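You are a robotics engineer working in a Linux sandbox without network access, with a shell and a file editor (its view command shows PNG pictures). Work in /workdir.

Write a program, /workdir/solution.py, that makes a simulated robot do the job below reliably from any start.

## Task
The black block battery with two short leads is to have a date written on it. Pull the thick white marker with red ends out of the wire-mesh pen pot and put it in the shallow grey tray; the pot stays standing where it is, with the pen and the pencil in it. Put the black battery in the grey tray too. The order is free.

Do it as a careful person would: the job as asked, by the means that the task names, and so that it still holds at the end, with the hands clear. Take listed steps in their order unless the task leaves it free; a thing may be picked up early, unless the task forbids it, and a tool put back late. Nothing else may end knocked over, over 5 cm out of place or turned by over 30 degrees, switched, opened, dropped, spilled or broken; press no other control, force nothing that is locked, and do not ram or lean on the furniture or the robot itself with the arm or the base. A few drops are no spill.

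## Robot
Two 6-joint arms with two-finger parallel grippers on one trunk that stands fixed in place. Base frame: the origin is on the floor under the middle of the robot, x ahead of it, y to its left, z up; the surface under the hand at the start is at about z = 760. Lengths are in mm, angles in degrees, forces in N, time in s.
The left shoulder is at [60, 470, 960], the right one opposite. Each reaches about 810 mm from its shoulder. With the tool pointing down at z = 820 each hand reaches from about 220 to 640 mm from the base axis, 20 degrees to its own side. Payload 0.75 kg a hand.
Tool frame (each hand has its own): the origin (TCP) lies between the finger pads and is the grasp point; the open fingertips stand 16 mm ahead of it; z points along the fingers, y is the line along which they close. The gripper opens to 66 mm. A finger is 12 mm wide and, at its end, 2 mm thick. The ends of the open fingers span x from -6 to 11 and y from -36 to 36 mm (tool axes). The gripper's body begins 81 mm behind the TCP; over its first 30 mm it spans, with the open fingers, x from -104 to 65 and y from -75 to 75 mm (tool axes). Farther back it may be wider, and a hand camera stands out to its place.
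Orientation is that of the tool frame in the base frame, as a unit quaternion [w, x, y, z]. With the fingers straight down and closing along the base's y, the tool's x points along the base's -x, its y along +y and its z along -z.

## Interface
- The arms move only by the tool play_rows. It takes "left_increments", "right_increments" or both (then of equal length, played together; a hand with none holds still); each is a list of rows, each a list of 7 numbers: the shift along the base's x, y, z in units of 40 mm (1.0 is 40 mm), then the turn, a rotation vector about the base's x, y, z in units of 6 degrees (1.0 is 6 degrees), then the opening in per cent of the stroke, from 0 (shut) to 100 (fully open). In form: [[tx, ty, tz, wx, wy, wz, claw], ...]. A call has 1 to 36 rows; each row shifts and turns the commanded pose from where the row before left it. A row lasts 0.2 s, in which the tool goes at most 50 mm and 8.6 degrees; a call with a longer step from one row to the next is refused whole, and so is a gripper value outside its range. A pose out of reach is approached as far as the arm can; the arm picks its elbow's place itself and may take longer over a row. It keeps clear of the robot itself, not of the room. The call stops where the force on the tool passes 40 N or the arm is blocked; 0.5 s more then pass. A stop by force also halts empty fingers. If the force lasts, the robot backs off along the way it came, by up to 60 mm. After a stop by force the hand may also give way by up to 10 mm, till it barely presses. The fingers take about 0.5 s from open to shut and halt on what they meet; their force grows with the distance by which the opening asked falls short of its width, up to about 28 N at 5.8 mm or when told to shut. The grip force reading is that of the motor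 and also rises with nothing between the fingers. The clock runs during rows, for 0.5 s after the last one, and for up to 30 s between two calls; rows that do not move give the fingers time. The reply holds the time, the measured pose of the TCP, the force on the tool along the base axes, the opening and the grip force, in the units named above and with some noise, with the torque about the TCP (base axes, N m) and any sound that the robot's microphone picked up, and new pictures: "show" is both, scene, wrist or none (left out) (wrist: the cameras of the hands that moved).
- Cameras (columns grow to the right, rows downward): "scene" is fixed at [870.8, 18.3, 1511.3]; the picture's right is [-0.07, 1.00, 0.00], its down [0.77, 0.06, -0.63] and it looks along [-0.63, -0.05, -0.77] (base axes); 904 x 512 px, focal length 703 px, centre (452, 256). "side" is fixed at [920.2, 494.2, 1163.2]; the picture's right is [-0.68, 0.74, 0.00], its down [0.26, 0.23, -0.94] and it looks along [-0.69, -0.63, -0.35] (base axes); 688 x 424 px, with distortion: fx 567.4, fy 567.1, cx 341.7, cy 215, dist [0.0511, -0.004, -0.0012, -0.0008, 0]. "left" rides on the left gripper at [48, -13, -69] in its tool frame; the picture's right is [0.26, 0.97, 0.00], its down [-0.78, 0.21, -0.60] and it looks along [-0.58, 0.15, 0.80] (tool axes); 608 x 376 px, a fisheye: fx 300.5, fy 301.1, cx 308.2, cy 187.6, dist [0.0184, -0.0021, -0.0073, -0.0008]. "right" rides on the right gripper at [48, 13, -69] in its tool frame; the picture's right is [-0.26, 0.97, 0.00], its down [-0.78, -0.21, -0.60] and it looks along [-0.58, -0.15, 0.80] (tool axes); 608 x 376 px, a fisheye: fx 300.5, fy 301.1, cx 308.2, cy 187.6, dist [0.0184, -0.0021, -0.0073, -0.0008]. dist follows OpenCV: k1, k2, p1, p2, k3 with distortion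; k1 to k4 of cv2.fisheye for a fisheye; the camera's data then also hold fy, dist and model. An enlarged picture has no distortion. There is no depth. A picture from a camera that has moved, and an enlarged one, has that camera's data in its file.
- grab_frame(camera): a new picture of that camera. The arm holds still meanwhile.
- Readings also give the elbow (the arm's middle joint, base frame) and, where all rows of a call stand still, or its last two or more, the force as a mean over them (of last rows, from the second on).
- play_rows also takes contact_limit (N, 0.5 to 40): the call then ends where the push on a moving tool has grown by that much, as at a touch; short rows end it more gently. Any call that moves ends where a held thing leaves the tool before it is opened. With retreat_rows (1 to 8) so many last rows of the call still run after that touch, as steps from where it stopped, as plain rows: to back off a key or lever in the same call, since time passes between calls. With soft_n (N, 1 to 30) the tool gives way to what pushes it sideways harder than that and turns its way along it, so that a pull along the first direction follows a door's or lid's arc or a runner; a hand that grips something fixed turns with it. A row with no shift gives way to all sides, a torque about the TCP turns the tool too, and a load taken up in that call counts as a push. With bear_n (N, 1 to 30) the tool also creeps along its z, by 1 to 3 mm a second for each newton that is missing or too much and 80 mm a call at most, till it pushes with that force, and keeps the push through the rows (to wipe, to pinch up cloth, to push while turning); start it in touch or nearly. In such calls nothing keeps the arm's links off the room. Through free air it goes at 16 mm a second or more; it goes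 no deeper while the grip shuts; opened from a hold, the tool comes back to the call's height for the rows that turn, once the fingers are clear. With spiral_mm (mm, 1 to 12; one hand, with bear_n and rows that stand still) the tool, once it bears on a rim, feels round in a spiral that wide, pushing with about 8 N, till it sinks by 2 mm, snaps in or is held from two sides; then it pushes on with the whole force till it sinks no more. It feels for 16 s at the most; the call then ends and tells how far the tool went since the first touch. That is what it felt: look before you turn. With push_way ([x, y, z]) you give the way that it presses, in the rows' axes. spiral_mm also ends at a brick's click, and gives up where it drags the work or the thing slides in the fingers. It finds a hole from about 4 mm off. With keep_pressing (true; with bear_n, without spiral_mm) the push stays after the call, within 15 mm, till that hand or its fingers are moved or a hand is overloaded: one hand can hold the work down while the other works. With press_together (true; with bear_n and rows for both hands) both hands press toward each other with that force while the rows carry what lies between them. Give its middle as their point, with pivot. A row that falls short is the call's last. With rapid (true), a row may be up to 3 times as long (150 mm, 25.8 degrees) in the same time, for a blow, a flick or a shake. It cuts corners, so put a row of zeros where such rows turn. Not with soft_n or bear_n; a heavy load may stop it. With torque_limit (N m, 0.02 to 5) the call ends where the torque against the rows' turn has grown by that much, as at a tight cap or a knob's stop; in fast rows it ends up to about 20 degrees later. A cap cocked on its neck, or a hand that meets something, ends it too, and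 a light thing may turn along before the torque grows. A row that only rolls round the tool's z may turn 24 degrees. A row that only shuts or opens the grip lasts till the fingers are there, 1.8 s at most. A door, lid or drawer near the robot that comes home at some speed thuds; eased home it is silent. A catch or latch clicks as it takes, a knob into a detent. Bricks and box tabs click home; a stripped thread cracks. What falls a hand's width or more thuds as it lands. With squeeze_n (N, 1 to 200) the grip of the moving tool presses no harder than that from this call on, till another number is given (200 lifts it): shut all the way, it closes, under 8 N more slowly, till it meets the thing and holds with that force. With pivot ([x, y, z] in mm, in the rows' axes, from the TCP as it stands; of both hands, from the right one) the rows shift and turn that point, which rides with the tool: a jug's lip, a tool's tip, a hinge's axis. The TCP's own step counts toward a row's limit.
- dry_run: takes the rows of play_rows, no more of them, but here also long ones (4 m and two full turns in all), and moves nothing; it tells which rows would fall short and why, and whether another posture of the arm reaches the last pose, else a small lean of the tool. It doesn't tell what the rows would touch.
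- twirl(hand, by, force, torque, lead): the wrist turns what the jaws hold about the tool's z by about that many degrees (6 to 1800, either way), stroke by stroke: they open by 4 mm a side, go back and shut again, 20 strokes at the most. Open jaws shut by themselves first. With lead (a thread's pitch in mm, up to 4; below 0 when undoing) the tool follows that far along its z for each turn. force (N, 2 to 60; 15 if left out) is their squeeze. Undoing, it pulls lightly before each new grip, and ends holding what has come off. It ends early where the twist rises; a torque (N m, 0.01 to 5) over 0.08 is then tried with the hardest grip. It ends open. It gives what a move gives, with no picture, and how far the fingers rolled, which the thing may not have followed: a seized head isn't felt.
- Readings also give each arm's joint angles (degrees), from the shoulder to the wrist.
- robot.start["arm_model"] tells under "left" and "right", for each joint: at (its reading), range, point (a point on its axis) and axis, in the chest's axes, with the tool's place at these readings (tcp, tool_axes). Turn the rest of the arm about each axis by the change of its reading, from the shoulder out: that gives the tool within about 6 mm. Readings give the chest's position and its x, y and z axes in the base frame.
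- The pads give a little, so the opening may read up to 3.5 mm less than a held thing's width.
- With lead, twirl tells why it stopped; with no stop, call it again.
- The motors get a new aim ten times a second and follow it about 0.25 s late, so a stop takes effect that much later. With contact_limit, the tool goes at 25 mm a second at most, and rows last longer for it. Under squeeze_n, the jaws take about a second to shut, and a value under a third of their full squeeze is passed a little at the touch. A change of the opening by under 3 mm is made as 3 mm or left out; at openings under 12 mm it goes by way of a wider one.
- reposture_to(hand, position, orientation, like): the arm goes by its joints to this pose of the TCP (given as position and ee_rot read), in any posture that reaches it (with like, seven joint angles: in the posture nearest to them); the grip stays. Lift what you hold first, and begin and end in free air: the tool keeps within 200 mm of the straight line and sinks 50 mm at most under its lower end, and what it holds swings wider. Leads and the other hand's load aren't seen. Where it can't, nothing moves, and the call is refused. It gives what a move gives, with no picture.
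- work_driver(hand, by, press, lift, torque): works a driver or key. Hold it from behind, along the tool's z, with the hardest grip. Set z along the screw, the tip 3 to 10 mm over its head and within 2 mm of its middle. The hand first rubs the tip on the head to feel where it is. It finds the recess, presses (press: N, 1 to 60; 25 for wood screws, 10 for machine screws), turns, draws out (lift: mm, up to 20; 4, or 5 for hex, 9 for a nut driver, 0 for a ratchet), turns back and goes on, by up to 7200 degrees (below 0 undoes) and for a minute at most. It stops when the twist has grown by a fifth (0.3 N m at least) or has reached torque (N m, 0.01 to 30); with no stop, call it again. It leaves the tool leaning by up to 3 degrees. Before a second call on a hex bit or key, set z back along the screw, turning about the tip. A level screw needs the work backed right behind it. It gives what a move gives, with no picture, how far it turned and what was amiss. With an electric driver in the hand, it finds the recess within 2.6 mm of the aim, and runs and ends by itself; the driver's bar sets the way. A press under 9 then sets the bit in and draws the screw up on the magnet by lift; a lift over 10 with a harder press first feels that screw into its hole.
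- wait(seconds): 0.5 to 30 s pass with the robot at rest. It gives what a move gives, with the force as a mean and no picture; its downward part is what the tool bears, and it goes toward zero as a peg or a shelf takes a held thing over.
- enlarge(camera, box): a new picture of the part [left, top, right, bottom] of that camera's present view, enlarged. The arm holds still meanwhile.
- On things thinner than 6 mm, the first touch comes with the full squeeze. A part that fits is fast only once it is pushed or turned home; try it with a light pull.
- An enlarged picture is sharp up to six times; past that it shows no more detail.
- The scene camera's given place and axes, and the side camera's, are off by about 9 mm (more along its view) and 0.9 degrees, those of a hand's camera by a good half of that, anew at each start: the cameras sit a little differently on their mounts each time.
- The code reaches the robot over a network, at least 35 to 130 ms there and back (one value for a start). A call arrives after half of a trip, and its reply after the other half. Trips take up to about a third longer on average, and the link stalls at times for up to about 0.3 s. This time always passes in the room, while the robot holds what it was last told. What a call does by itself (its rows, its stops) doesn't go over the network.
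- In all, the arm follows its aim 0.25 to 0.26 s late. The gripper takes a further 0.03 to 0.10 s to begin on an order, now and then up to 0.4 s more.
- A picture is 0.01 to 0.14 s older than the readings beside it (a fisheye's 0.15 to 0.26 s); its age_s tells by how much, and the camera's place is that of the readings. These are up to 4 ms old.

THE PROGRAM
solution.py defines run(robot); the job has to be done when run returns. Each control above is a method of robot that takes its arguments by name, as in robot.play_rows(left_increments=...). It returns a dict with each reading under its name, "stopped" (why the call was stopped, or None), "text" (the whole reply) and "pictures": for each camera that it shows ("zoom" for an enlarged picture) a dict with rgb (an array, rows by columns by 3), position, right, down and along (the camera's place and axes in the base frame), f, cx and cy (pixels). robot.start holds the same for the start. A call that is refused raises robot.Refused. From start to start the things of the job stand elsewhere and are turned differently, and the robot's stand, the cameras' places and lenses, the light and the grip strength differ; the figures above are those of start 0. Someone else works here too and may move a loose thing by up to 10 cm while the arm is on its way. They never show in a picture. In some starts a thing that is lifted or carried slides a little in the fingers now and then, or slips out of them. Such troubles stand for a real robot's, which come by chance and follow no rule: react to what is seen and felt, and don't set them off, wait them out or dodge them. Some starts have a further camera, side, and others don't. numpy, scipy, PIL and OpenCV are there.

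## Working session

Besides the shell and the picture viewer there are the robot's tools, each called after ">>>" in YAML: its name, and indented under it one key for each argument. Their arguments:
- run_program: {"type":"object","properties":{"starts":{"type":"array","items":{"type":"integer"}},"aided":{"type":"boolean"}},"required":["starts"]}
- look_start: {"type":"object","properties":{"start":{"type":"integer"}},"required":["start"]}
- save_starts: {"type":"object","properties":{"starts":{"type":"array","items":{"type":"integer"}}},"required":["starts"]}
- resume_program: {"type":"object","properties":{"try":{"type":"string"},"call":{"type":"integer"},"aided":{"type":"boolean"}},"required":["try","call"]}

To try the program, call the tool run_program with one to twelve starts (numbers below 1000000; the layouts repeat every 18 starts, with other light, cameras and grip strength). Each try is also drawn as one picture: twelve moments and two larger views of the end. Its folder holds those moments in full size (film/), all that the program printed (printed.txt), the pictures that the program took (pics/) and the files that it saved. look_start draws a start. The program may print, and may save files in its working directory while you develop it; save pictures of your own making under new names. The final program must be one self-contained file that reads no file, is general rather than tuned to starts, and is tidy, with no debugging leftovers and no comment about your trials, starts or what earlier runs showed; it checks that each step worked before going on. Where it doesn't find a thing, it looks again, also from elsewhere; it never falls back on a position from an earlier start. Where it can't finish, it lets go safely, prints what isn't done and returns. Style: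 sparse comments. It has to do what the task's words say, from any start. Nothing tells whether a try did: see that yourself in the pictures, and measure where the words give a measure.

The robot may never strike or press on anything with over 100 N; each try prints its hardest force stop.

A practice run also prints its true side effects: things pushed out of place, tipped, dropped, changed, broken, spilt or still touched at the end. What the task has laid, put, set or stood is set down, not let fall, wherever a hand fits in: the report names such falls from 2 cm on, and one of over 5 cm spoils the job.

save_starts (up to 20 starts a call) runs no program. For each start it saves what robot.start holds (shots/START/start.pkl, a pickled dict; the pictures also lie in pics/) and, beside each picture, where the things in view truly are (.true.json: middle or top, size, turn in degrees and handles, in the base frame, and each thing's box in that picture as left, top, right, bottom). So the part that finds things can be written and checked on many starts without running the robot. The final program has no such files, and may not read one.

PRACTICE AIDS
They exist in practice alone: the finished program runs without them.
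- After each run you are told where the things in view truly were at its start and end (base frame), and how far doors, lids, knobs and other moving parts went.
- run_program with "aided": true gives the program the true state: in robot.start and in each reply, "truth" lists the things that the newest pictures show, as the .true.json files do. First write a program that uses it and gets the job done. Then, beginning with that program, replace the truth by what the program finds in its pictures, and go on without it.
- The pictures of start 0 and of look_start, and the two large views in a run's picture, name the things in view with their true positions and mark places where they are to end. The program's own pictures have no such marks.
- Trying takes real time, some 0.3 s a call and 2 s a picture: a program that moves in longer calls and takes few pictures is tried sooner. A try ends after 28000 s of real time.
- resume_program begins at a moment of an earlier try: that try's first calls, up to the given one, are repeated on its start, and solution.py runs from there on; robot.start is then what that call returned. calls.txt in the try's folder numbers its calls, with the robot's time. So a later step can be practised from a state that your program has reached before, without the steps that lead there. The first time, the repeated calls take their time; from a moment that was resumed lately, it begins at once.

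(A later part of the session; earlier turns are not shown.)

```bash
cd /workdir; cut -c1-190 runs/010_start0/printed.txt | head -150 | sed 's/stopped in row \([0-9]*\).*/STOP\1/'
```

```text
      TRUE marker pen [472. -33. 831.] yaw 17.0 tilt 90
      TRUE torch battery [ 502. -193.  770.] yaw -13.0 tilt 0
      TRUE pen pot [470. -50. 809.] yaw -90.0 tilt 0
      TRUE parts tray [439. 168. 772.] yaw 7.0 tilt 0
[3] seen scene tray(438,166,773 yaw7 el0 s0.66) pot(469,-56,809 yaw0 el0 s0.80) marker(471,-41,832 yaw70 el90 s0.61) battery(491,-207,770 yaw166 el-0 s0.66)
[5] seen side tray(454,176,772 yaw7 el0 s0.72) pot(485,-42,809 yaw9 el0 s0.91) battery(505,-193,770 yaw166 el0 s0.93)
[5] plan right cost 0 46 relay [ 491. -204.  779.] z [ 0.  0. -1.] y [0.24 0.97 0.  ]
[5] travel left [ 366.  202. 1033.] [ 302.  534. 1030.] 338.0 ([[334.0, 368.0, 1031.0]], 0)
   [6] t7.8 left at [ 302.9  534.8 1032.5] err [1.3 0.4 2.4] [-0.7  0.3  0.1] F [8.6, 1.6, 2.4] w 66.1 sl 81.0 
[6] travel right [ 385. -161.  982.] [ 477. -200.  889.] 191.0 ([[431.0, -181.0, 995.0]], 0)
   [7] t9.8 right at [ 476.3 -199.5  894.8] err [-0.3  0.6  5.8] [ 0.4 -0.5  0.7] F [1.7, 1.5, 5.9] w 66.1 sl 88.0 
[8] mount right [-6.1 -5.8  8.9] 0.65
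[8] seek battery(289,-381,774 yaw89 el0 s0.48) battery(510,26,768 yaw84 el-0 s0.05) battery(290,-381,774 yaw89 el0 s0.45) battery(500,-65,779 yaw-57 el90 s0.05) battery(511,13,782 yaw-25 el9
[8] plan right cost 0 45 relay [ 494. -204.  786.] z [ 0.  0. -1.] y [0.27 0.96 0.  ]
   [9] t14.1 right at [ 491.4 -204.1  857.8] err [-2.6 -0.6 -3. ] [-0.4  0.6 -0.3] F [-11.9, -7.2, 2.0] w 47.9 sl 81.0 
   [10] t15.3 right at [ 496.1 -202.   829.6] err [2.1 1.5 3.8] [ 0.3 -0.6 -0.3] F [3.5, 2.0, 6.4] w 47.9 sl 86.0 
   [11] t16.3 right at [ 494.6 -203.5  826.2] err [0.6 0.  0.4] [ 0.1 -0.2 -0.3] F [2.1, 2.5, 4.8] w 47.9 sl 87.0 
[12] track battery(491,-201,775 yaw165 el-0 s0.71) [-0.7  2.1 -2.1] [-0.4 -0.2  0.3]
[12] miss [ 1.8  1.7 42.3]
   [13] t19.7 right at [ 493.1 -204.   783.9] err [-0.3 -2.6  0.3] [ 0.1 -0.  -0.1] F [3.6, 1.9, 3.9] w 47.9 sl 79.0 
   [14] t20.8 right at [ 491.8 -203.9  780.4] err [-1.6 -2.5 -3.2] [-0.1  0.4  0.1] F [7.2, 4.6, -0.4] w 47.9 sl 77.0 STOP2
[15] track battery(492,-201,773 yaw165 el2 s0.75) [ 1.2  0.  -2.1] [-0.1  2.3  0.1]
[15] miss [-2.   3.2 -1.2]
   [16] t22.9 right at [ 493.5 -202.9  781.9] err [-1.1 -1.5  0.3] [0.1 0.1 0.1] F [2.0, 0.5, 0.9] w 47.9 sl 77.0 STOP2
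[17] track battery(492,-200,773 yaw165 el2 s0.74) [0.1 0.3 0.2] [-0.2  1.8  0.1]
[17] miss [-0.7  2.1  0.2]
   [18] t25.1 right at [ 493.3 -202.9  781.8] err [-0.1  0.  -0.1] [0. 0. 0.] F [-1.5, -0.9, 0.3] w 21.0 sl 77.0 
[18] width 21.0
      TRUE torch battery [ 496. -198.  798.] yaw -13.0 tilt 2
   [19] t26.5 right at [ 488.5 -206.1  810.6] err [ -4.8  -3.2 -16.2] [-0.9  1.7 -0.1] F [1.3, 0.6, -9.3] w 21.0 sl 85.0 
      TRUE torch battery [ 503. -194.  814.] yaw -13.0 tilt 0
   [20] t27.5 right at [ 494.5 -202.7  825.9] err [ 1.2  0.2 -0.9] [-0.2  0.   0. ] F [3.0, 0.9, -8.0] w 21.0 sl 85.0 
[20] travel right [ 494. -203.  826.] [333.  12. 829.] 702.0 ([[334.0, -175.0, 827.0]], 0)
      TRUE torch battery [349.  13. 831.] yaw -66.0 tilt 2
   [21] t31.1 right at [338.8  13.7 848.7] err [ 6.2  1.3 19.6] [-2.1 -2.6  0.3] F [-11.3, -21.7, -1.5] w 21.0 sl 33.0 
      TRUE torch battery [341.  13. 809.] yaw -66.0 tilt 4
   [22] t32.5 right at [331.2  14.1 827.3] err [-1.4  1.7 -1.8] [-0.3 -0.2 -0.2] F [3.2, 5.6, 2.9] w 21.0 sl 40.0 
[22] goal [333.  12. 779.] [332.  14. 770.] z [-0.  0. -1.] 43.0
      TRUE torch battery [343.  12. 805.] yaw -66.0 tilt 4
   [23] t33.5 right at [332.8  12.7 823.1] err [0.2 0.3 2. ] [ 0.4  0.2 -0.2] F [3.9, 7.5, 2.8] w 21.0 sl 43.0 
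      TRUE torch battery [343.  12. 788.] yaw -66.0 tilt 4
   [24] t34.9 right at [332.8  12.9 805.8] err [0.2 0.5 2.7] [0.3 0.2 0.1] F [1.1, 1.2, 3.9] w 21.0 sl 44.0 
      TRUE torch battery [343.   8. 771.] yaw -66.0 tilt 3
   [25] t36.6 right at [333.2   9.1 788.9] err [ 0.6 -3.3 16.8] [-0.7  0.  -0. ] F [-6.1, -9.7, -1.8] w 21.0 sl 43.0 STOP4
   [26] t38.0 right at [333.4  10.4 788.9] err [ 0.8 -2.  16.8] [-0.5 -0.1 -0. ] F [-6.8, -10.9, -1.4] w 21.0 sl 43.0 STOP4
[26] above 9.8
   [27] t39.8 right at [333.8   9.9 789. ] err [ 0.4 -0.5  0.1] [-0.1 -0.2  0. ] F [-7.2, -13.7, 0.1] w 35.0 sl 43.0 
   [28] t41.8 right at [333.7   9.1 861. ] err [  0.1  -1.3 -18. ] [-1.4  0.8 -0.1] F [-0.3, -0.6, -7.2] w 35.0 sl 32.0 
[28] travel right [334.   9. 861.] [ 302. -406. 1030.] 449.0 ([[318.0, -198.0, 946.0]], 0)
   [29] t46.1 right at [ 304.8 -397.8 1054.3] err [ 3.2  7.8 24.2] [ 1.6  4.  -0.2] F [5.2, 2.9, -3.2] w 35.0 sl 67.0 
[32] seen scene tray(438,166,773 yaw7 el0 s0.67) pot(469,-56,809 yaw-0 el0 s0.80) marker(471,-41,832 yaw75 el90 s0.65) battery(330,7,770 yaw114 el-0 s0.92)
[32] plan left cost 0 6 tray [331.   4. 779.] z [ 0.  0. -1.] y [0.91 0.41 0.  ]
[32] travel left [ 303.  535. 1032.] [325.  18. 889.] 537.0 ([[314.0, 276.0, 961.0]], 0)
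   [33] t53.4 left at [323.5  22.2 886.1] err [-1.3  4.2 -2.9] [0.2 0.4 0.5] F [-3.5, 6.8, 2.1] w 66.1 sl 64.0 
[34] mount left [ 1.4  1.  -0.5] 0.62
[34] seek battery(254,23,782 yaw-133 el90 s0.13) battery(533,124,767 yaw7 el-0 s0.13) battery(642,121,769 yaw14 el-0 s0.47) battery(640,-210,777 yaw-133 el90 s0.03) battery(333,15,772 yaw114
[34] plan left cost 0 4 tray [334.  13. 781.] z [ 0.  0. -1.] y [0.91 0.41 0.  ]
   [35] t57.1 left at [330.9  14.  855.8] err [-3.   0.9  0.2] [ 0.2  0.4 -0.2] F [-11.2, 18.1, 0.1] w 47.9 sl 60.0 
   [36] t58.4 left at [336.2   9.6 824. ] err [ 2.3 -3.5  3.4] [-0.5 -0.6 -0.2] F [1.5, -3.2, 4.8] w 47.9 sl 62.0 
   [37] t59.4 left at [333.8  13.2 818.3] err [-0.1  0.1 -2.3] [ 0.1 -0.1 -0.2] F [-0.7, 0.0, 3.0] w 47.9 sl 64.0 
[38] track battery(333,15,770 yaw114 el0 s0.75) [ 0.3  0.1 -1.8] [-0.2  1.3  0.2]
[38] miss [-0.3  0.4 39.3]
   [39] t62.6 left at [334.7  12.9 781.1] err [ 0.5 -0.3  2.3] [-0.1  0.1 -0.3] F [1.7, -3.3, 4.4] w 47.9 sl 64.0 
[40] track battery(334,15,768 yaw114 el0 s0.87) [ 0.6 -0.  -1.7] [-0.9  2.5  0.1]
[40] miss [-0.   0.2  3.6]
   [41] t64.5 left at [335.4  13.3 777.9] err [0.6 0.1 0.7] [-0.1 -0.1  0. ] F [2.4, -3.6, 5.0] w 47.9 sl 63.0 
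[42] track battery(334,15,768 yaw114 el0 s0.87) [ 0.1 -0.2 -0.2] [-0.7  2.5 -0.2]
[42] miss [-0.3 -0.6  0.6]
   [43] t66.7 left at [334.9  13.9 777.1] err [-0.4  0.4 -0.5] [ 0.1 -0.1  0.2] F [2.3, -2.6, 7.0] w 21.0 sl 63.0 
[43] width 21.0
      TRUE torch battery [339.  18. 788.] yaw -66.0 tilt 3
   [44] t68.1 left at [329.9  21.6 795.6] err [ -5.    7.7 -26.5] [ 2.5  1.5 -0.1] F [-0.8, 2.0, -9.1] w 21.0 sl 66.0 
      TRUE torch battery [345.   8. 814.] yaw -66.0 tilt 0
   [45] t69.3 left at [335.8  12.3 821.2] err [ 0.9 -1.6 -0.9] [0.1 0.2 0. ] F [-0.2, 1.1, -8.6] w 21.0 sl 62.0 
[45] travel left [336.  12. 821.] [473. 153. 833.] 654.0 ([[324.0, 83.0, 887.0]], 0)
      TRUE torch battery [485. 141. 847.] yaw -88.0 tilt 2
   [46] t72.3 left at [475.8 148.7 857.4] err [ 2.8 -4.3 24.2] [-2.8  0.2  0.5] F [-17.0, 12.3, -0.4] w 21.0 sl 71.0 
      TRUE torch battery [485. 144. 826.] yaw -89.0 tilt 1
   [47] t73.5 left at [476.  151.8 837.1] err [ 3.  -1.2  3.9] [-0.5 -0.  -0.2] F [2.9, -2.5, 5.2] w 21.0 sl 72.0 
[48] tray tray(437,174,769 yaw8 el0 s1.00) [-4.7 -0.7 -4. ] [-0.1 -0.5  0.5]
[48] goal [468. 153. 783.] [468. 154. 774.] z [-0. -0. -1.] 74.0
      TRUE torch battery [476. 144. 813.] yaw -88.0 tilt 1
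   [49] t75.4 left at [467.4 151.9 823.3] err [-1.1 -0.7 -1.9] [-0.1  0.1 -0.3] F [4.9, -3.2, 4.6] w 21.0 sl 80.0 
      TRUE torch battery [478. 145. 799.] yaw -88.0 tilt 2
   [50] t76.8 left at [468.8 152.5 809.5] err [ 0.3 -0.1  2.3] [ 0.3 -0.3  0.2] F [3.8, -1.9, 4.9] w 21.0 sl 80.0 
      TRUE torch battery [478. 143. 774.] yaw -88.0 tilt 1
   [51] t78.8 left at [469.6 150.3 785. ] err [ 1.1 -2.3  8.8] [-0.2 -0.5  0.2] F [2.8, -2.7, -0.2] w 21.0 sl 74.0 STOP6
[51] above 1.8
   [52] t80.2 left at [469.3 151.4 785. ] err [-0.3  1.1  0. ] [ 0.3  0.  -0.1] F [1.9, -0.2, -0.3] w 35.0 sl 74.0 
   [53] t82.2 left at [466.1 153.2 857.9] err [ -2.8   1.9 -17.1] [1.2 1.6 0.1] F [-0.5, 0.3, -8.3] w 35.0 sl 70.0 
[53] travel left [466. 153. 858.] [ 302.  534. 1030.] 449.0 ([[384.0, 344.0, 944.0]], 0)
   [54] t86.9 left at [ 307.3  528.6 1048.9] err [ 5.7 -5.8 18.8] [ 2.5  0.2 -0.2] F [0.9, -0.3, -8.9] w 35.0 sl 76.0 
[57] seen scene tray(438,166,772 yaw7 el0 s0.67) pot(469,-56,809 yaw-1 el0 s0.83) marker(471,-41,832 yaw74 el90 s0.62) battery(465,146,770 yaw91 el-0 s0.63)
[61] seen side tray(454,176,772 yaw7 el0 s0.74) pot(485,-42,809 yaw4 el0 s0.90) battery(479,153,770 yaw94 el0 s0.72)
[61] travel left [ 307.  529. 1049.] [ 358.  160. 1010.] 374.0 ([[333.0, 344.0, 1030.0]], 0)
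   [62] t93.5 left at [ 356.6  163.7 1013.6] err [-1.4  4.1  3.5] [-0.7  0.1  0.5] F [-9.8, 10.7, -3.4] w 65.8 sl 84.0 
[63] seen None tray(431,175,772 yaw8 el-0 s0.53) pot(470,-45,809 yaw-1 el0 s0.57) battery(473,151,765 yaw92 el-1 s0.89)
[63] plan left cost 30 40 tray [471. -37. 881.] z [-0.   -0.88 -0.47] y [ 1.  0. -0.]
[63] travel left [ 357.  164. 1014.] [471.  67. 919.] 177.0 ([[414.0, 115.0, 967.0]], 0)
   [64] t100.0 left at [468.7  66.  917.1] err [-2.  -0.8 -2.3] [-0.5  0.3  0.3] F [-15.5, 7.9, 3.0] w 65.8 sl 60.0 
[65] seek marker(556,43,805 yaw72 el90 s0.14) marker(547,39,806 yaw74 el90 s0.15) marker(479,-44,832 yaw66 el90 s1.00)
[65] plan left cost 31 38 tray [479. -41. 881.] z [-0.   -0.88 -0.47] y [ 1.  0. -0.]
   [66] t103.3 left at [480.1  25.4 915.9] err [ 0.9  0.4 -0.1] [-0.1  0.2 -0.4] F [-14.5, 10.8, 2.9] w 47.9 sl 67.0 
   [67] t104.5 left at [478.5  -4.5 898.6] err [-0.7  1.4 -1. ] [ 0. -0. -0.] F [-15.1, 11.6, 3.5] w 47.9 sl 68.0 
[68] track marker(478,-40,833 yaw71 el90 s1.00) [-1.6  4.7  1. ] [-0.  0. -0.]
[68] miss [ 0.3 -1.3 36.1]
   [69] t107.6 left at [477.7 -36.4 880.9] err [ 0.1  0.2 -0.9] [ 0.3 -0.  -0.2] F [-15.7, 13.1, 4.4] w 47.9 sl 62.0 
[70] track marker(477,-35,833 yaw65 el90 s0.51) [-0.8  4.7 -0.1] [-0.  0. -0.]
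[70] miss [ 1.6 -1.  -4.5]
   [71] t109.7 left at [476.6 -35.2 877.9] err [-0.2 -3.3 -3.8] [0.2 0.4 0. ] F [-1.2, 1.9, 1.0] w 47.9 sl 62.0 STOP2
[72] track marker(477,-36,833 yaw65 el90 s0.48) [ 0.2 -0.4  0.2] [-0.  0.  0.]
[72] miss [-2.1  0.3 -4.4]
   [73] t111.7 left at [476.6 -34.2 877. ] err [-0.3 -1.9 -4.9] [ 0.2  0.3 -0.1] F [-2.6, 1.5, 1.3] w 47.9 sl 62.0 STOP2
[74] track marker(477,-36,833 yaw64 el90 s0.47) [ 0.  -0.2  0.2] [-0.  0. -0.]
[74] miss [-3.6  0.3 -4. ]
   [75] t114.0 left at [476.5 -34.  876.7] err [-0.1  0.3 -0.4] [ 0.2  0.2 -0. ] F [-6.4, 5.8, 0.9] w 13.7 sl 62.0 
[75] width 13.7
      TRUE marker pen [470. -35. 832.] yaw -102.0 tilt 88
   [76] t115.5 left at [475.5 -36.1 880.1] err [ -0.5   1.9 -21.6] [1.3 1.4 0.2] F [0.8, -0.9, -8.7] w 12.9 sl 62.0 
      TRUE marker pen [473. -39. 858.] yaw -78.0 tilt 89
   [77] t116.9 left at [476.8 -38.7 906.5] err [ 0.8 -0.7  1.4] [-0.  -0.1 -0. ] F [6.4, -5.6, -7.1] w 12.9 sl 64.0 
      TRUE marker pen [473. -39. 882.] yaw -79.0 tilt 89
   [78] t118.3 left at [476.8 -38.9 930.3] err [ 0.8 -0.9 -1.2] [-0.1 -0.1  0. ] F [-0.5, 0.2, -8.0] w 12.9 sl 62.0 
      TRUE marker pen [474. -39. 907.] yaw -79.0 tilt 89
   [79] t119.7 left at [477.2 -39.4 954.6] err [ 1.2 -1.4 -0.7] [ 0.  -0.1  0.2] F [-1.6, -1.2, -7.7] w 12.9 sl 58.0 
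      TRUE marker pen [472. -39. 932.] yaw -82.0 tilt 89
   [80] t121.1 left at [476.3 -39.7 980.2] err [ 0.3 -1.8  0.6] [-0.4  0.1 -0.4] F [-0.8, -1.2, -9.4] w 12.9 sl 53.0 
      TRUE marker pen [474. -38. 957.] yaw -83.0 tilt 89
   [81] t122.5 left at [ 477.3  -39.1 1005.2] err [ 1.3 -1.2  0. ] [0.1 0.3 0.1] F [-0.4, -0.6, -8.4] w 12.9 sl 47.0 
[81] travel left [ 477.  -39. 1005.] [399. 184. 831.] 1298.0 ([[598.0, 232.0, 918.0]], 0)
      TRUE marker pen [443. 194. 854.] yaw 11.0 tilt 113
   [82] t127.8 left at [396.5 187.2 856.7] err [-2.9  3.5 25.6] [ 0.   3.7 -2.9] F [9.5, -9.0, -4.0] w 12.9 sl 68.0 
      TRUE marker pen [447. 191. 845.] yaw 14.0 tilt 115
   [83] t129.2 left at [400.7 182.8 844.2] err [ 1.3 -0.9 13.1] [-0.7 -1.   0.1] F [2.1, -2.7, 6.4] w 12.9 sl 63.0 
      TRUE marker pen [445. 192. 831.] yaw 14.0 tilt 115
   [84] t130.2 left at [398.9 183.7 830.8] err [-0.5 -0.  -0.3] [-0.1 -0.2 -0.1] F [-0.7, 2.4, 4.1] w 12.9 sl 62.0 
[85] tray tray(440,175,772 yaw8 el0 s1.00) [-4.2  4.1 -1. ] [ 0.1 -0.1  0.5]
[85] goal [395. 187. 781.] [437. 199. 776.] z [ 0.39  0.11 -0.91] 49.0
      TRUE marker pen [442. 196. 824.] yaw 14.0 tilt 114
   [86] t132.1 left at [395.7 187.7 824. ] err [0.6 0.3 0.9] [0.3 0.2 0.2] F [2.0, -1.9, 5.7] w 12.9 sl 61.0 
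      TRUE marker pen [441. 196. 806.] yaw 14.0 tilt 115
   [87] t133.5 left at [395.  187.4 805.3] err [-0.1 -0.   0.2] [-0.2 -0.2 -0.1] F [2.8, -2.2, 5.2] w 12.9 sl 54.0 
      TRUE marker pen [441. 195. 781.] yaw 14.0 tilt 115
   [88] t135.6 left at [394.6 187.1 778.5] err [-0.5 -0.3  4.4] [-0.  -0.3 -0.3] F [-2.3, 2.0, 2.1] w 12.9 sl 48.0 STOP5
[88] above -2.6
      TRUE marker pen [437. 204. 773.] yaw 17.0 tilt 144
      TRUE torch battery [476. 149. 774.] yaw -89.0 tilt 0
      TRUE parts tray [437. 176. 772.] yaw 6.0 tilt 0
   [89] t137.0 left at [394.7 186.9 778.8] err [ 0.1 -0.2  0.3] [-0.1  0.1 -0.2] F [-0.8, 1.6, 0.4] w 31.9 sl 48.0 
   [90] t139.0 left at [375.1 185.4 854.9] err [ -1.3   3.3 -11.9] [1.2 1.1 0.5] F [0.6, 0.8, -10.3] w 31.9 sl 72.0 
```

View /workdir/runs/010_start0/film.png

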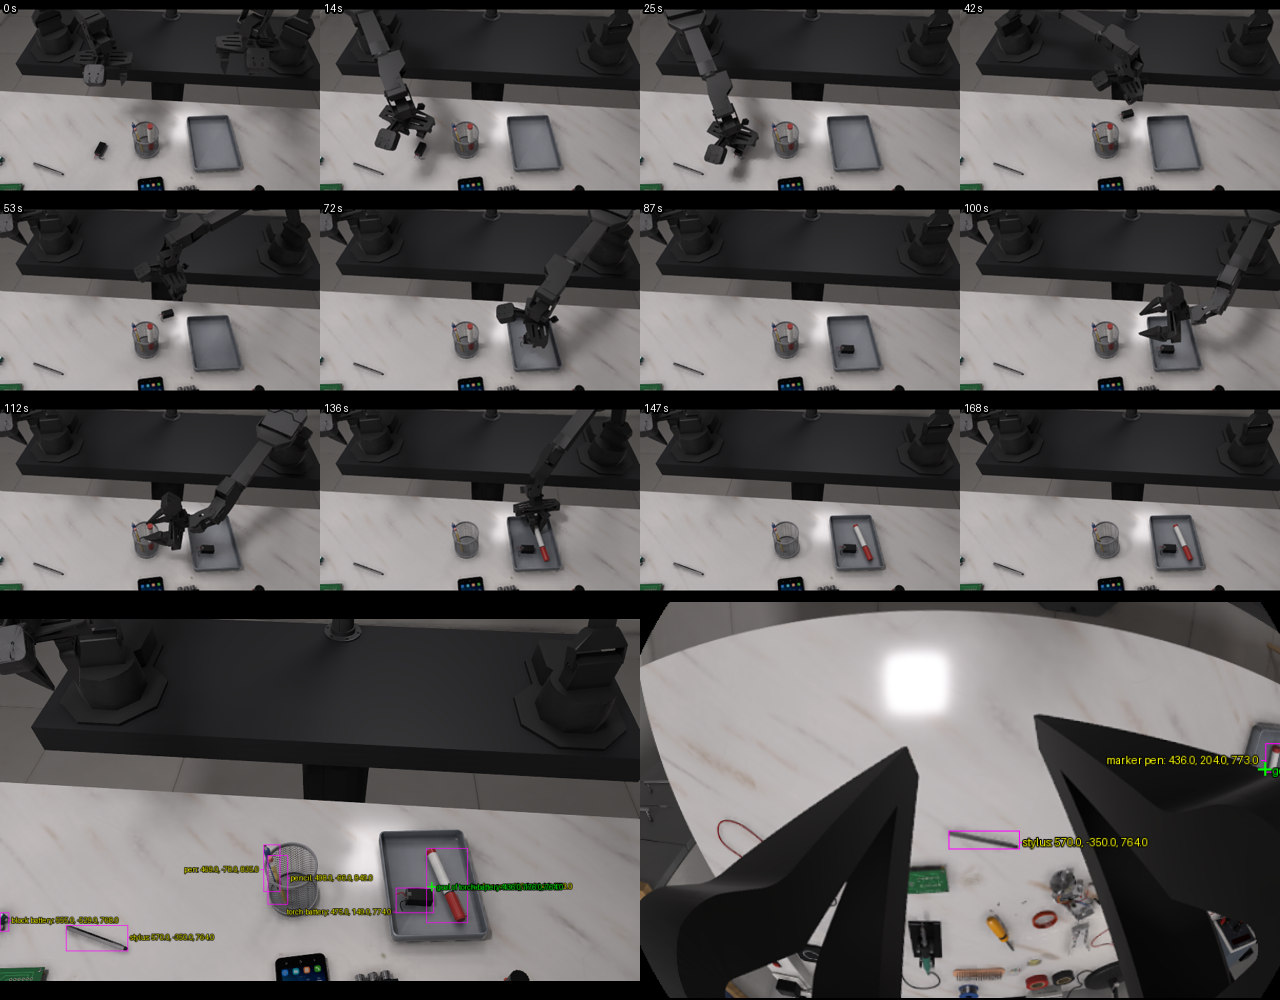

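```bash
cd /workdir && wc -l src/*.py && cat src/a_view.py src/b_fit.py
```

```text
  128 src/a_view.py
   92 src/b_fit.py
  258 src/c_find.py
  234 src/d_arm.py
  170 src/e_plan.py
  291 src/f_job.py
 1173 total
"""Put the marker from the pen pot and the black battery into the grey tray."""
from dataclasses import dataclass, replace
from functools import cached_property
from itertools import product

import cv2
import numpy as np
from numpy.linalg import inv, norm
from scipy import ndimage
from scipy.linalg import block_diag
from scipy.spatial.transform import Rotation

TABLE = 760.0
AHEAD, LEFT, UP = np.eye(3)


def unit(v):
    return v / (norm(v, axis=-1, keepdims=True) + 1e-12)


def heading(degrees):
    a = np.radians(degrees)
    return np.stack([np.cos(a), np.sin(a), np.zeros_like(a)], -1)


def turn(axis, degrees):
    return Rotation.from_rotvec(np.radians(degrees)[..., None] * axis).as_matrix()


def pose(centre=(0, 0, 0), axes=np.eye(3)):
    centre, axes = np.asarray(centre, float), np.asarray(axes, float)
    matrix = np.zeros(np.broadcast_shapes(centre.shape[:-1], axes.shape[:-2]) + (4, 4))
    matrix[..., :3, :3], matrix[..., :3, 3], matrix[..., 3, 3] = axes, centre, 1
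    return matrix


def apply(poses, points):
    return points @ np.swapaxes(poses[..., :3, :3], -1, -2) + poses[..., None, :3, 3]


def grid(*ranges):
    return np.array(list(product(*ranges)), float)


def block(length, width, height, rounding=0.0):
    arc = heading(np.arange(0, 91, 30) if rounding else np.zeros(1)) * rounding
    quarter = arc + [length / 2 - rounding, width / 2 - rounding, height / 2]
    return np.concatenate([quarter * signs for signs in product((-1, 1), repeat=3)])


def cylinder(radius, low, high):
    ring = heading(np.arange(0, 360, 12)) * radius
    return np.concatenate([ring + low * UP, ring + high * UP])


class View:
    """A picture with its camera; colours are taken relative to the table's white."""

    def __init__(self, picture, white=None, shift=0.0):
        self.picture = picture
        self.eye = np.array(picture["position"], float) + shift
        self.axes = np.array([picture[k] for k in ("right", "down", "along")], float)
        self.focal = np.array([picture["f"], picture.get("fy", picture["f"])])
        self.middle = np.array([picture["cx"], picture["cy"]]) - 0.5
        self.fisheye = picture.get("model") == "fisheye"
        rgb = cv2.GaussianBlur(picture["rgb"].astype(np.float32), (0, 0), 0.7)
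        self.size = np.array(rgb.shape[1::-1])
        self.free = np.ones(rgb.shape[:2], bool)
        self.white = self.table_white(rgb) if white is None else white
        self.tone = rgb / self.white + np.float32(0.01)

    def table_white(self, rgb):
        spots = grid(range(200, 800, 10), range(-800, 800, 10), [TABLE])
        pixels = self.project(spots)
        pixels = pixels[self.shows(pixels)].astype(int)
        colours = rgb[pixels[:, 1], pixels[:, 0]] if len(pixels) > 300 else rgb[::4, ::4].reshape(-1, 3)
        level = colours.sum(1)
        top = np.percentile(level, 90)
        return np.median(colours[(level >= 0.8 * top) & (level <= top)], 0) + 1

    def project(self, points):
        c = (points - self.eye) @ self.axes.T
        k = self.picture.get("dist")
        if self.fisheye:
            r = np.hypot(c[..., :1], c[..., 1:2]) + 1e-9
            angle = np.arctan2(r, c[..., 2:])
            flat = c[..., :2] / r * angle * np.polyval([*k[3::-1], 1], np.minimum(angle, 1.3) ** 2)
        else:
            flat = c[..., :2] / np.maximum(c[..., 2:], 1e-3)
            if k is not None:
                r2 = np.minimum((flat ** 2).sum(-1, keepdims=True), 1.5)
                flat = flat * np.polyval([k[4], k[1], k[0], 1], r2)
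        return flat * self.focal + self.middle

    def ray(self, pixel):
        aim = np.array(pixel, float)
        for _ in range(8):
            flat = (aim - self.middle) / self.focal
            r = np.hypot(*flat)
            local = [*(flat * np.sinc(r / np.pi)), np.cos(r)] if self.fisheye else [*flat, 1]
            ray = unit(local @ self.axes)
            aim += pixel - self.project(self.eye + 100 * ray)
        return ray

    def at_height(self, pixel, z):
        ray = self.ray(pixel)
        return self.eye + ray * (z - self.eye[2]) / min(ray[2], -1e-3)

    def shows(self, pixels, border=1):
        inside = np.clip(pixels, border, self.size - 1 - border)
        return (inside == pixels).all(-1) & self.free[inside[..., 1].astype(int), inside[..., 0].astype(int)]

    def area(self, corners):
        """The pixels that a convex body covers."""
        rim = self.project(outline(self, corners)[0] @ corners).clip(-5000, 5000)
        return cv2.fillPoly(np.zeros(self.free.shape, np.uint8), [rim.round().astype(np.int32)], 1) > 0

    def scale(self, point):
        """Pixels to the millimetre at a point."""
        d = point - self.eye
        return self.focal[0] / max(norm(d) if self.fisheye else d @ self.axes[2], 1.0)

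    def read(self, image, pixels):
        return ndimage.map_coordinates(image, [pixels[..., 1], pixels[..., 0]], np.float32, order=1, mode="nearest")

    def sample(self, image, points):
        pixels = self.project(points)
        return self.read(image, pixels) * self.shows(pixels)

    @cached_property
    def level(self):
        return self.tone.mean(2)

    @cached_property
    def dark(self):
        return -np.sqrt(self.level)

    @cached_property
    def bluish(self):
        soft = cv2.GaussianBlur(self.tone, (0, 0), 1.5)
        return np.log(soft[..., 2] / soft[..., 0])

    @cached_property
    def red(self):
        r, g, b = np.moveaxis(self.tone, 2, 0)
        return (r - np.maximum(g, b)) / (r + 0.05)

    @cached_property
    def yellow(self):
        r, g, b = np.moveaxis(self.tone, 2, 0)
        return (np.minimum(r, g) - b) / (g + 0.1)

    @cached_property
    def blue(self):
        r, g, b = np.moveaxis(self.tone, 2, 0)
        return (b - np.maximum(r, g)) / (b + 0.1)


def outline(view, corners, count=64):
    """Weights that turn a convex body's corners into points along its outline, in order."""
    rays = unit(corners - view.eye)
    ahead = unit(rays.mean(0))
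    across = unit(np.cross(view.axes[1], ahead))
    flat = rays @ np.array([across, np.cross(ahead, across)]).T / (rays @ ahead).clip(0.05)[:, None]
    ring = cv2.convexHull(np.float32(flat * 1000), returnPoints=False)[:, 0]
    ring = np.append(ring, ring[0])
    run = np.append(0, np.cumsum(norm(np.diff(flat[ring], axis=0), axis=1)))
    along = np.interp((np.arange(count) + 0.5) / count * run[-1], run, np.arange(len(ring)))
    edge, part = along.astype(int), along[:, None] % 1
    pick = np.eye(len(corners))
    start, end = pick[ring[edge]], pick[ring[edge + 1]]
    return start + part * (end - start), end - start


def find_edges(view, image, points, tangents, reach):
    """Where the image drops most steeply along the outward normal of each point."""
    pixels = view.project(points)
    tangents = unit(view.project(points + 0.01 * tangents) - pixels)
    normals = np.stack([tangents[:, 1], -tangents[:, 0]], 1)
    steps = np.linspace(-reach, reach, 2 * int(np.clip(4 * reach, 8, 40)) + 1)
    line = pixels[:, None] + steps[:, None] * normals[:, None]
    span = max(1.5, reach / 12, 0.7 * view.scale(points.mean(0))) * normals[:, None]
    drop = sum(view.read(image, line + k * tangents[:, None] - span)
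               - view.read(image, line + k * tangents[:, None] + span) for k in (-1, 0, 1)) / 3
    drop *= view.shows(line, 3)
    best = (drop * (1 - 0.3 * (steps / reach) ** 2)).argmax(1)
    strength = drop[np.arange(len(best)), best] * (np.abs(steps[best]) < reach)
    return pixels + steps[best, None] * normals, normals, strength


def fit(view, image, parts, spread, reach, contrast, least_seen=1.0):
    """Fit the outlines of parts(change) to the image's edges.

    Gives the change and, for each part, the share of its visible outline that lies on an edge.
    """
    spread = np.array(spread, float)
    step = np.zeros(len(spread))
    scale = view.scale(np.concatenate(parts(step)).mean(0))
    tight = max(2.0, 0.8 * scale)
    for span in np.geomspace(max(reach * scale, 1.5 * tight), 1.5 * tight, 6):
        bodies = parts(step * spread)
        mix, tangent = (block_diag(*m) for m in zip(*(outline(view, body) for body in bodies)))
        corners = np.concatenate(bodies)
        found, normals, strength = find_edges(view, image, mix @ corners, tangent @ corners, span)
        trust = np.clip(strength / contrast, 0, 1) ** 2

        def misfit(at):
            return ((view.project(mix @ np.concatenate(parts(at * spread))) - found) * normals).sum(1)

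        miss = misfit(step)
        slope = np.stack([misfit(step + 1e-3 * d) - miss for d in np.eye(len(step))], 1) / 1e-3
        change = np.zeros(len(step))
        for width in (span, span / 2, span / 4, span / 4):
            weight = trust / (1 + ((miss + slope @ change) / width) ** 2) ** 2 / (span / 2) ** 2
            normal = slope.T @ (slope * weight[:, None]) + np.eye(len(step))
            change = -np.linalg.solve(normal, slope.T @ (miss * weight) + step)
        step += change
    met = (trust * (np.abs(misfit(step)) < 0.6 * tight)).reshape(len(bodies), -1).mean(1)
    seen = view.shows(view.project(mix @ corners), 3).reshape(len(bodies), -1).mean(1)
    return step * spread, np.minimum(met / np.maximum(seen, least_seen), 1)
```

```bash
cd /workdir && cat src/c_find.py
```

```text
def rod(radius, start, end):
    return cylinder(radius, start, end)[:, [2, 0, 1]]


@dataclass(frozen=True, eq=False)
class Kind:
    """A thing's size and the convex parts that stand out in a View's channel; x is its long axis."""
    name: str
    size: tuple
    parts: list
    channel: str
    contrast: float
    sure: float


BATTERY = Kind("battery", (42, 20.5, 20), [block(42, 20.5, 20)], "dark", 0.12, 0.72)
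MARKER = Kind("marker", (135, 18, 18), [rod(9, -67.5, -27), rod(8.5, 59.5, 67.5)], "red", 0.15, 0.45)
PLUG = Kind("plug", MARKER.size, MARKER.parts[1:], "red", 0.15, 0.35)
TRAY = Kind("tray", (200, 150, 25), [block(200, 150, 25, 12)], "dark", 0.06, 0.5)
POT = Kind("pot", (80, 80, 98), [cylinder(39.5, -49, 49)], "dark", 0.05, 0.55)
TRAY_FLOOR = (97, 72)
FLOOR = TABLE + 4
POT_RIM = TABLE + POT.size[2]
POT_ROOM = 29


@dataclass(frozen=True, eq=False)
class Thing:
    kind: Kind
    pose: np.ndarray
    score: float = 0.0

    @property
    def centre(self):
        return self.pose[:3, 3]

    @property
    def axis(self):
        return self.pose[:3, 0]

    @property
    def upright(self):
        return abs(self.axis[2]) > 0.6

    def moved(self, shift, swing=(0, 0, 0)):
        axes = Rotation.from_rotvec(swing, degrees=True).as_matrix() @ self.pose[:3, :3]
        return replace(self, pose=pose(self.centre + shift, axes))

    def scored(self, factor):
        return replace(self, score=float(self.score * factor))

    def fitted(self, view, reach, spread=(20, 20, 0.1, 0.1, 0.1, 15), least_seen=1.0):
        kind = self.kind

        def parts(change):
            moved = self.moved(change[:3], change[3:])
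            return [apply(moved.pose, part) for part in kind.parts]

        change, support = fit(view, getattr(view, kind.channel), parts, spread, reach, kind.contrast, least_seen)
        return replace(self.moved(change[:3], change[3:]), score=float(support.mean()))

    def area(self, view, grow=0):
        corners = np.concatenate(self.kind.parts)
        corners = corners + (corners - corners.mean(0)) * 2 * grow / np.ptp(corners, axis=0)
        return view.area(apply(self.pose, corners)) & view.free


def mean(values):
    return values.mean() if values.size else 0.0


def best(things):
    return max(things, key=lambda thing: thing.score, default=None)


def apart(a, b):
    return norm((a - b)[..., :2], axis=-1)


def standing(kind, spot, yaw=0.0):
    return Thing(kind, pose([spot[0], spot[1], TABLE + kind.size[2] / 2], turn(UP, yaw)))


def plug_of(marker):
    return marker.centre + 63.5 * marker.axis


def levelled(thing):
    """The thing turned the least bit that puts one of its faces flat."""
    normals = np.concatenate([thing.pose[:3, :3].T, -thing.pose[:3, :3].T])
    top = normals[normals[:, 2].argmax()]
    return thing.moved(0, unit(np.cross(top, UP)) * np.degrees(np.arccos(min(top[2], 1))))


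CELL = 4
PLAN = grid(range(-100, 900, CELL), range(-1250, 1250, CELL), [0]).reshape(1000 // CELL, -1, 3)
STENCIL = grid(*[range(-140, 141, CELL)] * 2, [0]).reshape(280 // CELL + 1, -1, 3)


def from_above(view, image, z):
    pixels = view.project(PLAN + z * UP).clip(-9, 9999).astype(np.float32)
    return cv2.remap(np.float32(image & view.free), pixels, None, cv2.INTER_LINEAR)


def share(plan, stencil):
    return cv2.filter2D(plan, -1, np.float32(stencil / stencil.sum()), borderType=cv2.BORDER_CONSTANT)


def peaks(score, least, count=3):
    cells = np.argwhere((score == ndimage.maximum_filter(score, 21)) & (score > least))
    return sorted(map(tuple, cells), key=lambda cell: -score[cell])[:count]


def blobs(mask):
    mask = ndimage.binary_opening(mask, np.ones((3, 3)))
    _, _, stats, middles = cv2.connectedComponentsWithStats(mask.astype(np.uint8))
    return zip(middles[1:], stats[1:, cv2.CC_STAT_AREA])


def spots(view, mask, smallest, largest):
    """Places just over the table, within an arm's reach, of the mask's blobs of this many square millimetres."""
    for middle, area in blobs(mask & view.free):
        spot = view.at_height(middle, TABLE + 10)
        near = spot[0] > -100 and np.hypot(spot[0] - 60, abs(spot[1]) - 470) < 850
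        if near and smallest < area / view.scale(spot) ** 2 < largest:
            yield spot


def tray_grey(view):
    return (view.bluish > 0.05) & (view.bluish < 0.3) & (view.level > 0.3) & (view.level < 1.05)


def judged_tray(view, tray, reach=20, **how):
    tray = tray.fitted(view, reach, **how)
    return tray.scored(min(1.0, 2 * mean(tray_grey(view)[tray.area(view, -10)])))


def find_trays(view):
    grey = from_above(view, tray_grey(view), TABLE + 12)
    yaws, scores = np.arange(0.0, 180, 10), []
    for yaw in yaws:
        beyond = (np.abs(STENCIL @ turn(UP, yaw))[..., :2] - (100, 75)).max(-1)
        scores.append(share(grey, beyond < 0) - 0.7 * share(grey, (beyond > 10) & (beyond < 25)))
    yaw = yaws[np.argmax(scores, 0)]
    trays = [judged_tray(view, standing(TRAY, PLAN[cell], yaw[cell] + turned), spread=(20, 20, 8, 0.5, 0.5, 15))
             for cell in peaks(np.max(scores, 0), 0.3, 2) for turned in (0, 45, 90, 135)]
    return [levelled(tray.moved(view.at_height(view.project(tray.centre), TABLE + 12.5) - tray.centre)) for tray in trays]


def judged_pot(view, pot, reach=12):
    pot = pot.fitted(view, reach)
    upper, level = pot.moved(25 * UP).area(view), view.level[pot.area(view, -4)]
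    sticks = sum(min(1.0, (colour[upper] > 0.15).sum() / view.scale(pot.centre) ** 2 / 60)
                 for colour in (view.yellow, view.blue))
    return pot.scored((0.3 + 0.35 * sticks) * min(1.0, 1.5 * mean((level > 0.2) & (level < 0.85))))


def find_pots(view):
    soft = cv2.GaussianBlur(view.level, (0, 0), 1.5)
    grey, bare = (soft > 0.2) & (soft < 0.8) & ~((view.bluish > 0.08) & tray_grey(view)), soft > 0.8
    radius = norm(STENCIL, axis=-1)
    score = sum(share(from_above(view, grey, TABLE + z), radius < 36) for z in (5, 45, 90)) / 3
    score += 0.7 * share(from_above(view, bare, TABLE + 10), (radius > 46) & (radius < 58))
    for colour in (view.yellow, view.blue):
        score += 0.15 * np.minimum(1, 40 * share(from_above(view, colour > 0.15, TABLE + 100), radius < 48))
    return [judged_pot(view, standing(POT, PLAN[cell] + step * unit(PLAN[cell] - view.eye * (1, 1, 0))))
            for cell in peaks(score, 0.7) for step in (-18, 0, 18)]


def judged_battery(view, battery, reach=5, **how):
    battery = battery.fitted(view, reach, **how)
    black = (view.level < 0.5) & (np.ptp(view.tone, axis=2) < 0.3 * view.level + 0.04)
    body, around = battery.area(view, -2), battery.area(view, 12) & ~battery.area(view, 3)
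    alone = mean(view.level[around] > 1.6 * mean(view.level[body]) + 0.05)
    lead = min(1.0, (view.red[around | body] > 0.25).sum() / view.scale(battery.centre) ** 2 / 6)
    return battery.scored(mean(black[body]) ** 2 * np.clip((alone - 0.4) / 0.35, 0, 1)
                          * (0.9 + 0.1 * lead) * (1 - 0.2 * battery.upright))


def battery_at(view, spot, **how):
    flat = [standing(BATTERY, spot, yaw) for yaw in np.arange(0.0, 180, 15)]
    higher = view.at_height(view.project(flat[0].centre), TABLE + BATTERY.size[0] / 2)
    on_end = [Thing(BATTERY, pose(higher, turn(UP, yaw)[:, [2, 0, 1]])) for yaw in np.arange(0.0, 90, 15)]
    guesses = [min(group, key=lambda guess: mean(view.level[guess.area(view)])) for group in (flat, on_end)]
    return best(judged_battery(view, guess, **how) for guess in guesses)


def find_batteries(view, **how):
    found = []
    for limit in (0.25, 0.45):
        for spot in spots(view, view.level < limit, 400, 2200):
            if not any(other.score > 0.6 and apart(other.centre, spot) < 15 for other in found):
                found.append(battery_at(view, spot, **how))
    return found


def likeliest_marker(view, feet, ways, odds=1.0):
    """Of the markers that run from these feet along these ways, the one whose red ends the picture shows best."""
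    red = cv2.GaussianBlur(view.red.clip(0, 0.6), (0, 0), 3 * view.scale(feet.mean(0)))
    cap, plug, rest = (np.mean([view.sample(red, feet + step * ways) for step in steps], 0)
                       for steps in ((8, 20, 32), (131,), (-14, 54, 80, 112, 147)))
    pick = np.argmax(odds * np.sqrt(cap * plug + 1e-4) * (1 - rest))
    way = ways[pick]
    across = unit(np.cross(UP, way + 1e-3 * AHEAD))
    axes = np.stack([way, unit(np.cross(np.cross(way, across), way)), unit(np.cross(way, across))], 1)
    return Thing(MARKER, pose(feet[pick] + MARKER.size[0] / 2 * way, axes))


def judged_marker(view, marker, reach=5, potted=False, **how):
    marker = marker.fitted(view, reach, **how)
    cap, plug, barrel = (view.area(apply(marker.pose, part)) & view.free
                         for part in (rod(6, -63, -31), rod(6, 61, 66), rod(6, 5, 45)))
    red = (view.red > 0.25) & (view.yellow < 0.2)
    if potted:
        return marker.scored(mean(red[plug]))
    white = (view.level > 0.4) & (np.ptp(view.tone, axis=2) < 0.25 * view.level)
    return marker.scored(np.prod([mean(tint[part]) for tint, part in ((red, cap), (red, plug), (white, barrel)) if part.any()]))


def marker_in_pot(view, pot):
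    """The marker stands free on the pot's floor, or leans on its rim."""
    places = grid(*[range(-30, 31, 4)] * 2, [0])
    places = places[norm(places, axis=1) <= POT_ROOM]
    rests = POT_ROOM * heading(np.arange(0, 360, 10)) + (POT_RIM - FLOOR) * UP
    ways = np.concatenate([np.tile(UP, (len(places), 1)), unit(rests[:, None] - places).reshape(-1, 3)])
    feet = np.tile(places, (len(rests) + 1, 1)) + [*pot.centre[:2], FLOOR]
    guess = likeliest_marker(view, feet, ways, np.where(ways[:, 2] == 1, 1.15, 1))
    return judged_marker(view, guess, potted=True, spread=(4, 4, 2, 0.1, 0.1, 0.1))


def lying_marker(view, cap, **how):
    """A marker with its cap about here."""
    ways = np.repeat(heading(np.arange(0, 360, 3)), 3, 0)
    feet = cap - np.tile([14, 20, 26], len(ways) // 3)[:, None] * ways
    return judged_marker(view, likeliest_marker(view, feet, ways), **{"spread": (10, 10, 4, 3, 3, 6), **how})


def find_lying_markers(view, **how):
    return [lying_marker(view, cap, **how) for cap in spots(view, view.red > 0.25, 180, 1300)]


def judged_plug(view, marker, reach=4):
    plug = replace(marker, kind=PLUG).fitted(view, reach, (12, 12, 12, 0.1, 0.1, 0.1), 0.7)
    return replace(plug.scored(mean(view.red[plug.area(view, -2)] > 0.25)), kind=MARKER)


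def find_plugs(view, marker):
    """The marker shifted so that its plug lies on one of the red blobs."""
    plug = plug_of(marker)
    found = []
    for middle, area in blobs((view.red > 0.25) & view.free):
        ray = view.ray(middle)
        spot = view.eye + ray * ((plug - view.eye) @ ray)
        if norm(spot - plug) < 130 and 50 < area / view.scale(spot) ** 2 < 700:
            found.append(judged_plug(view, marker.moved(spot - plug), 6))
    return found
```

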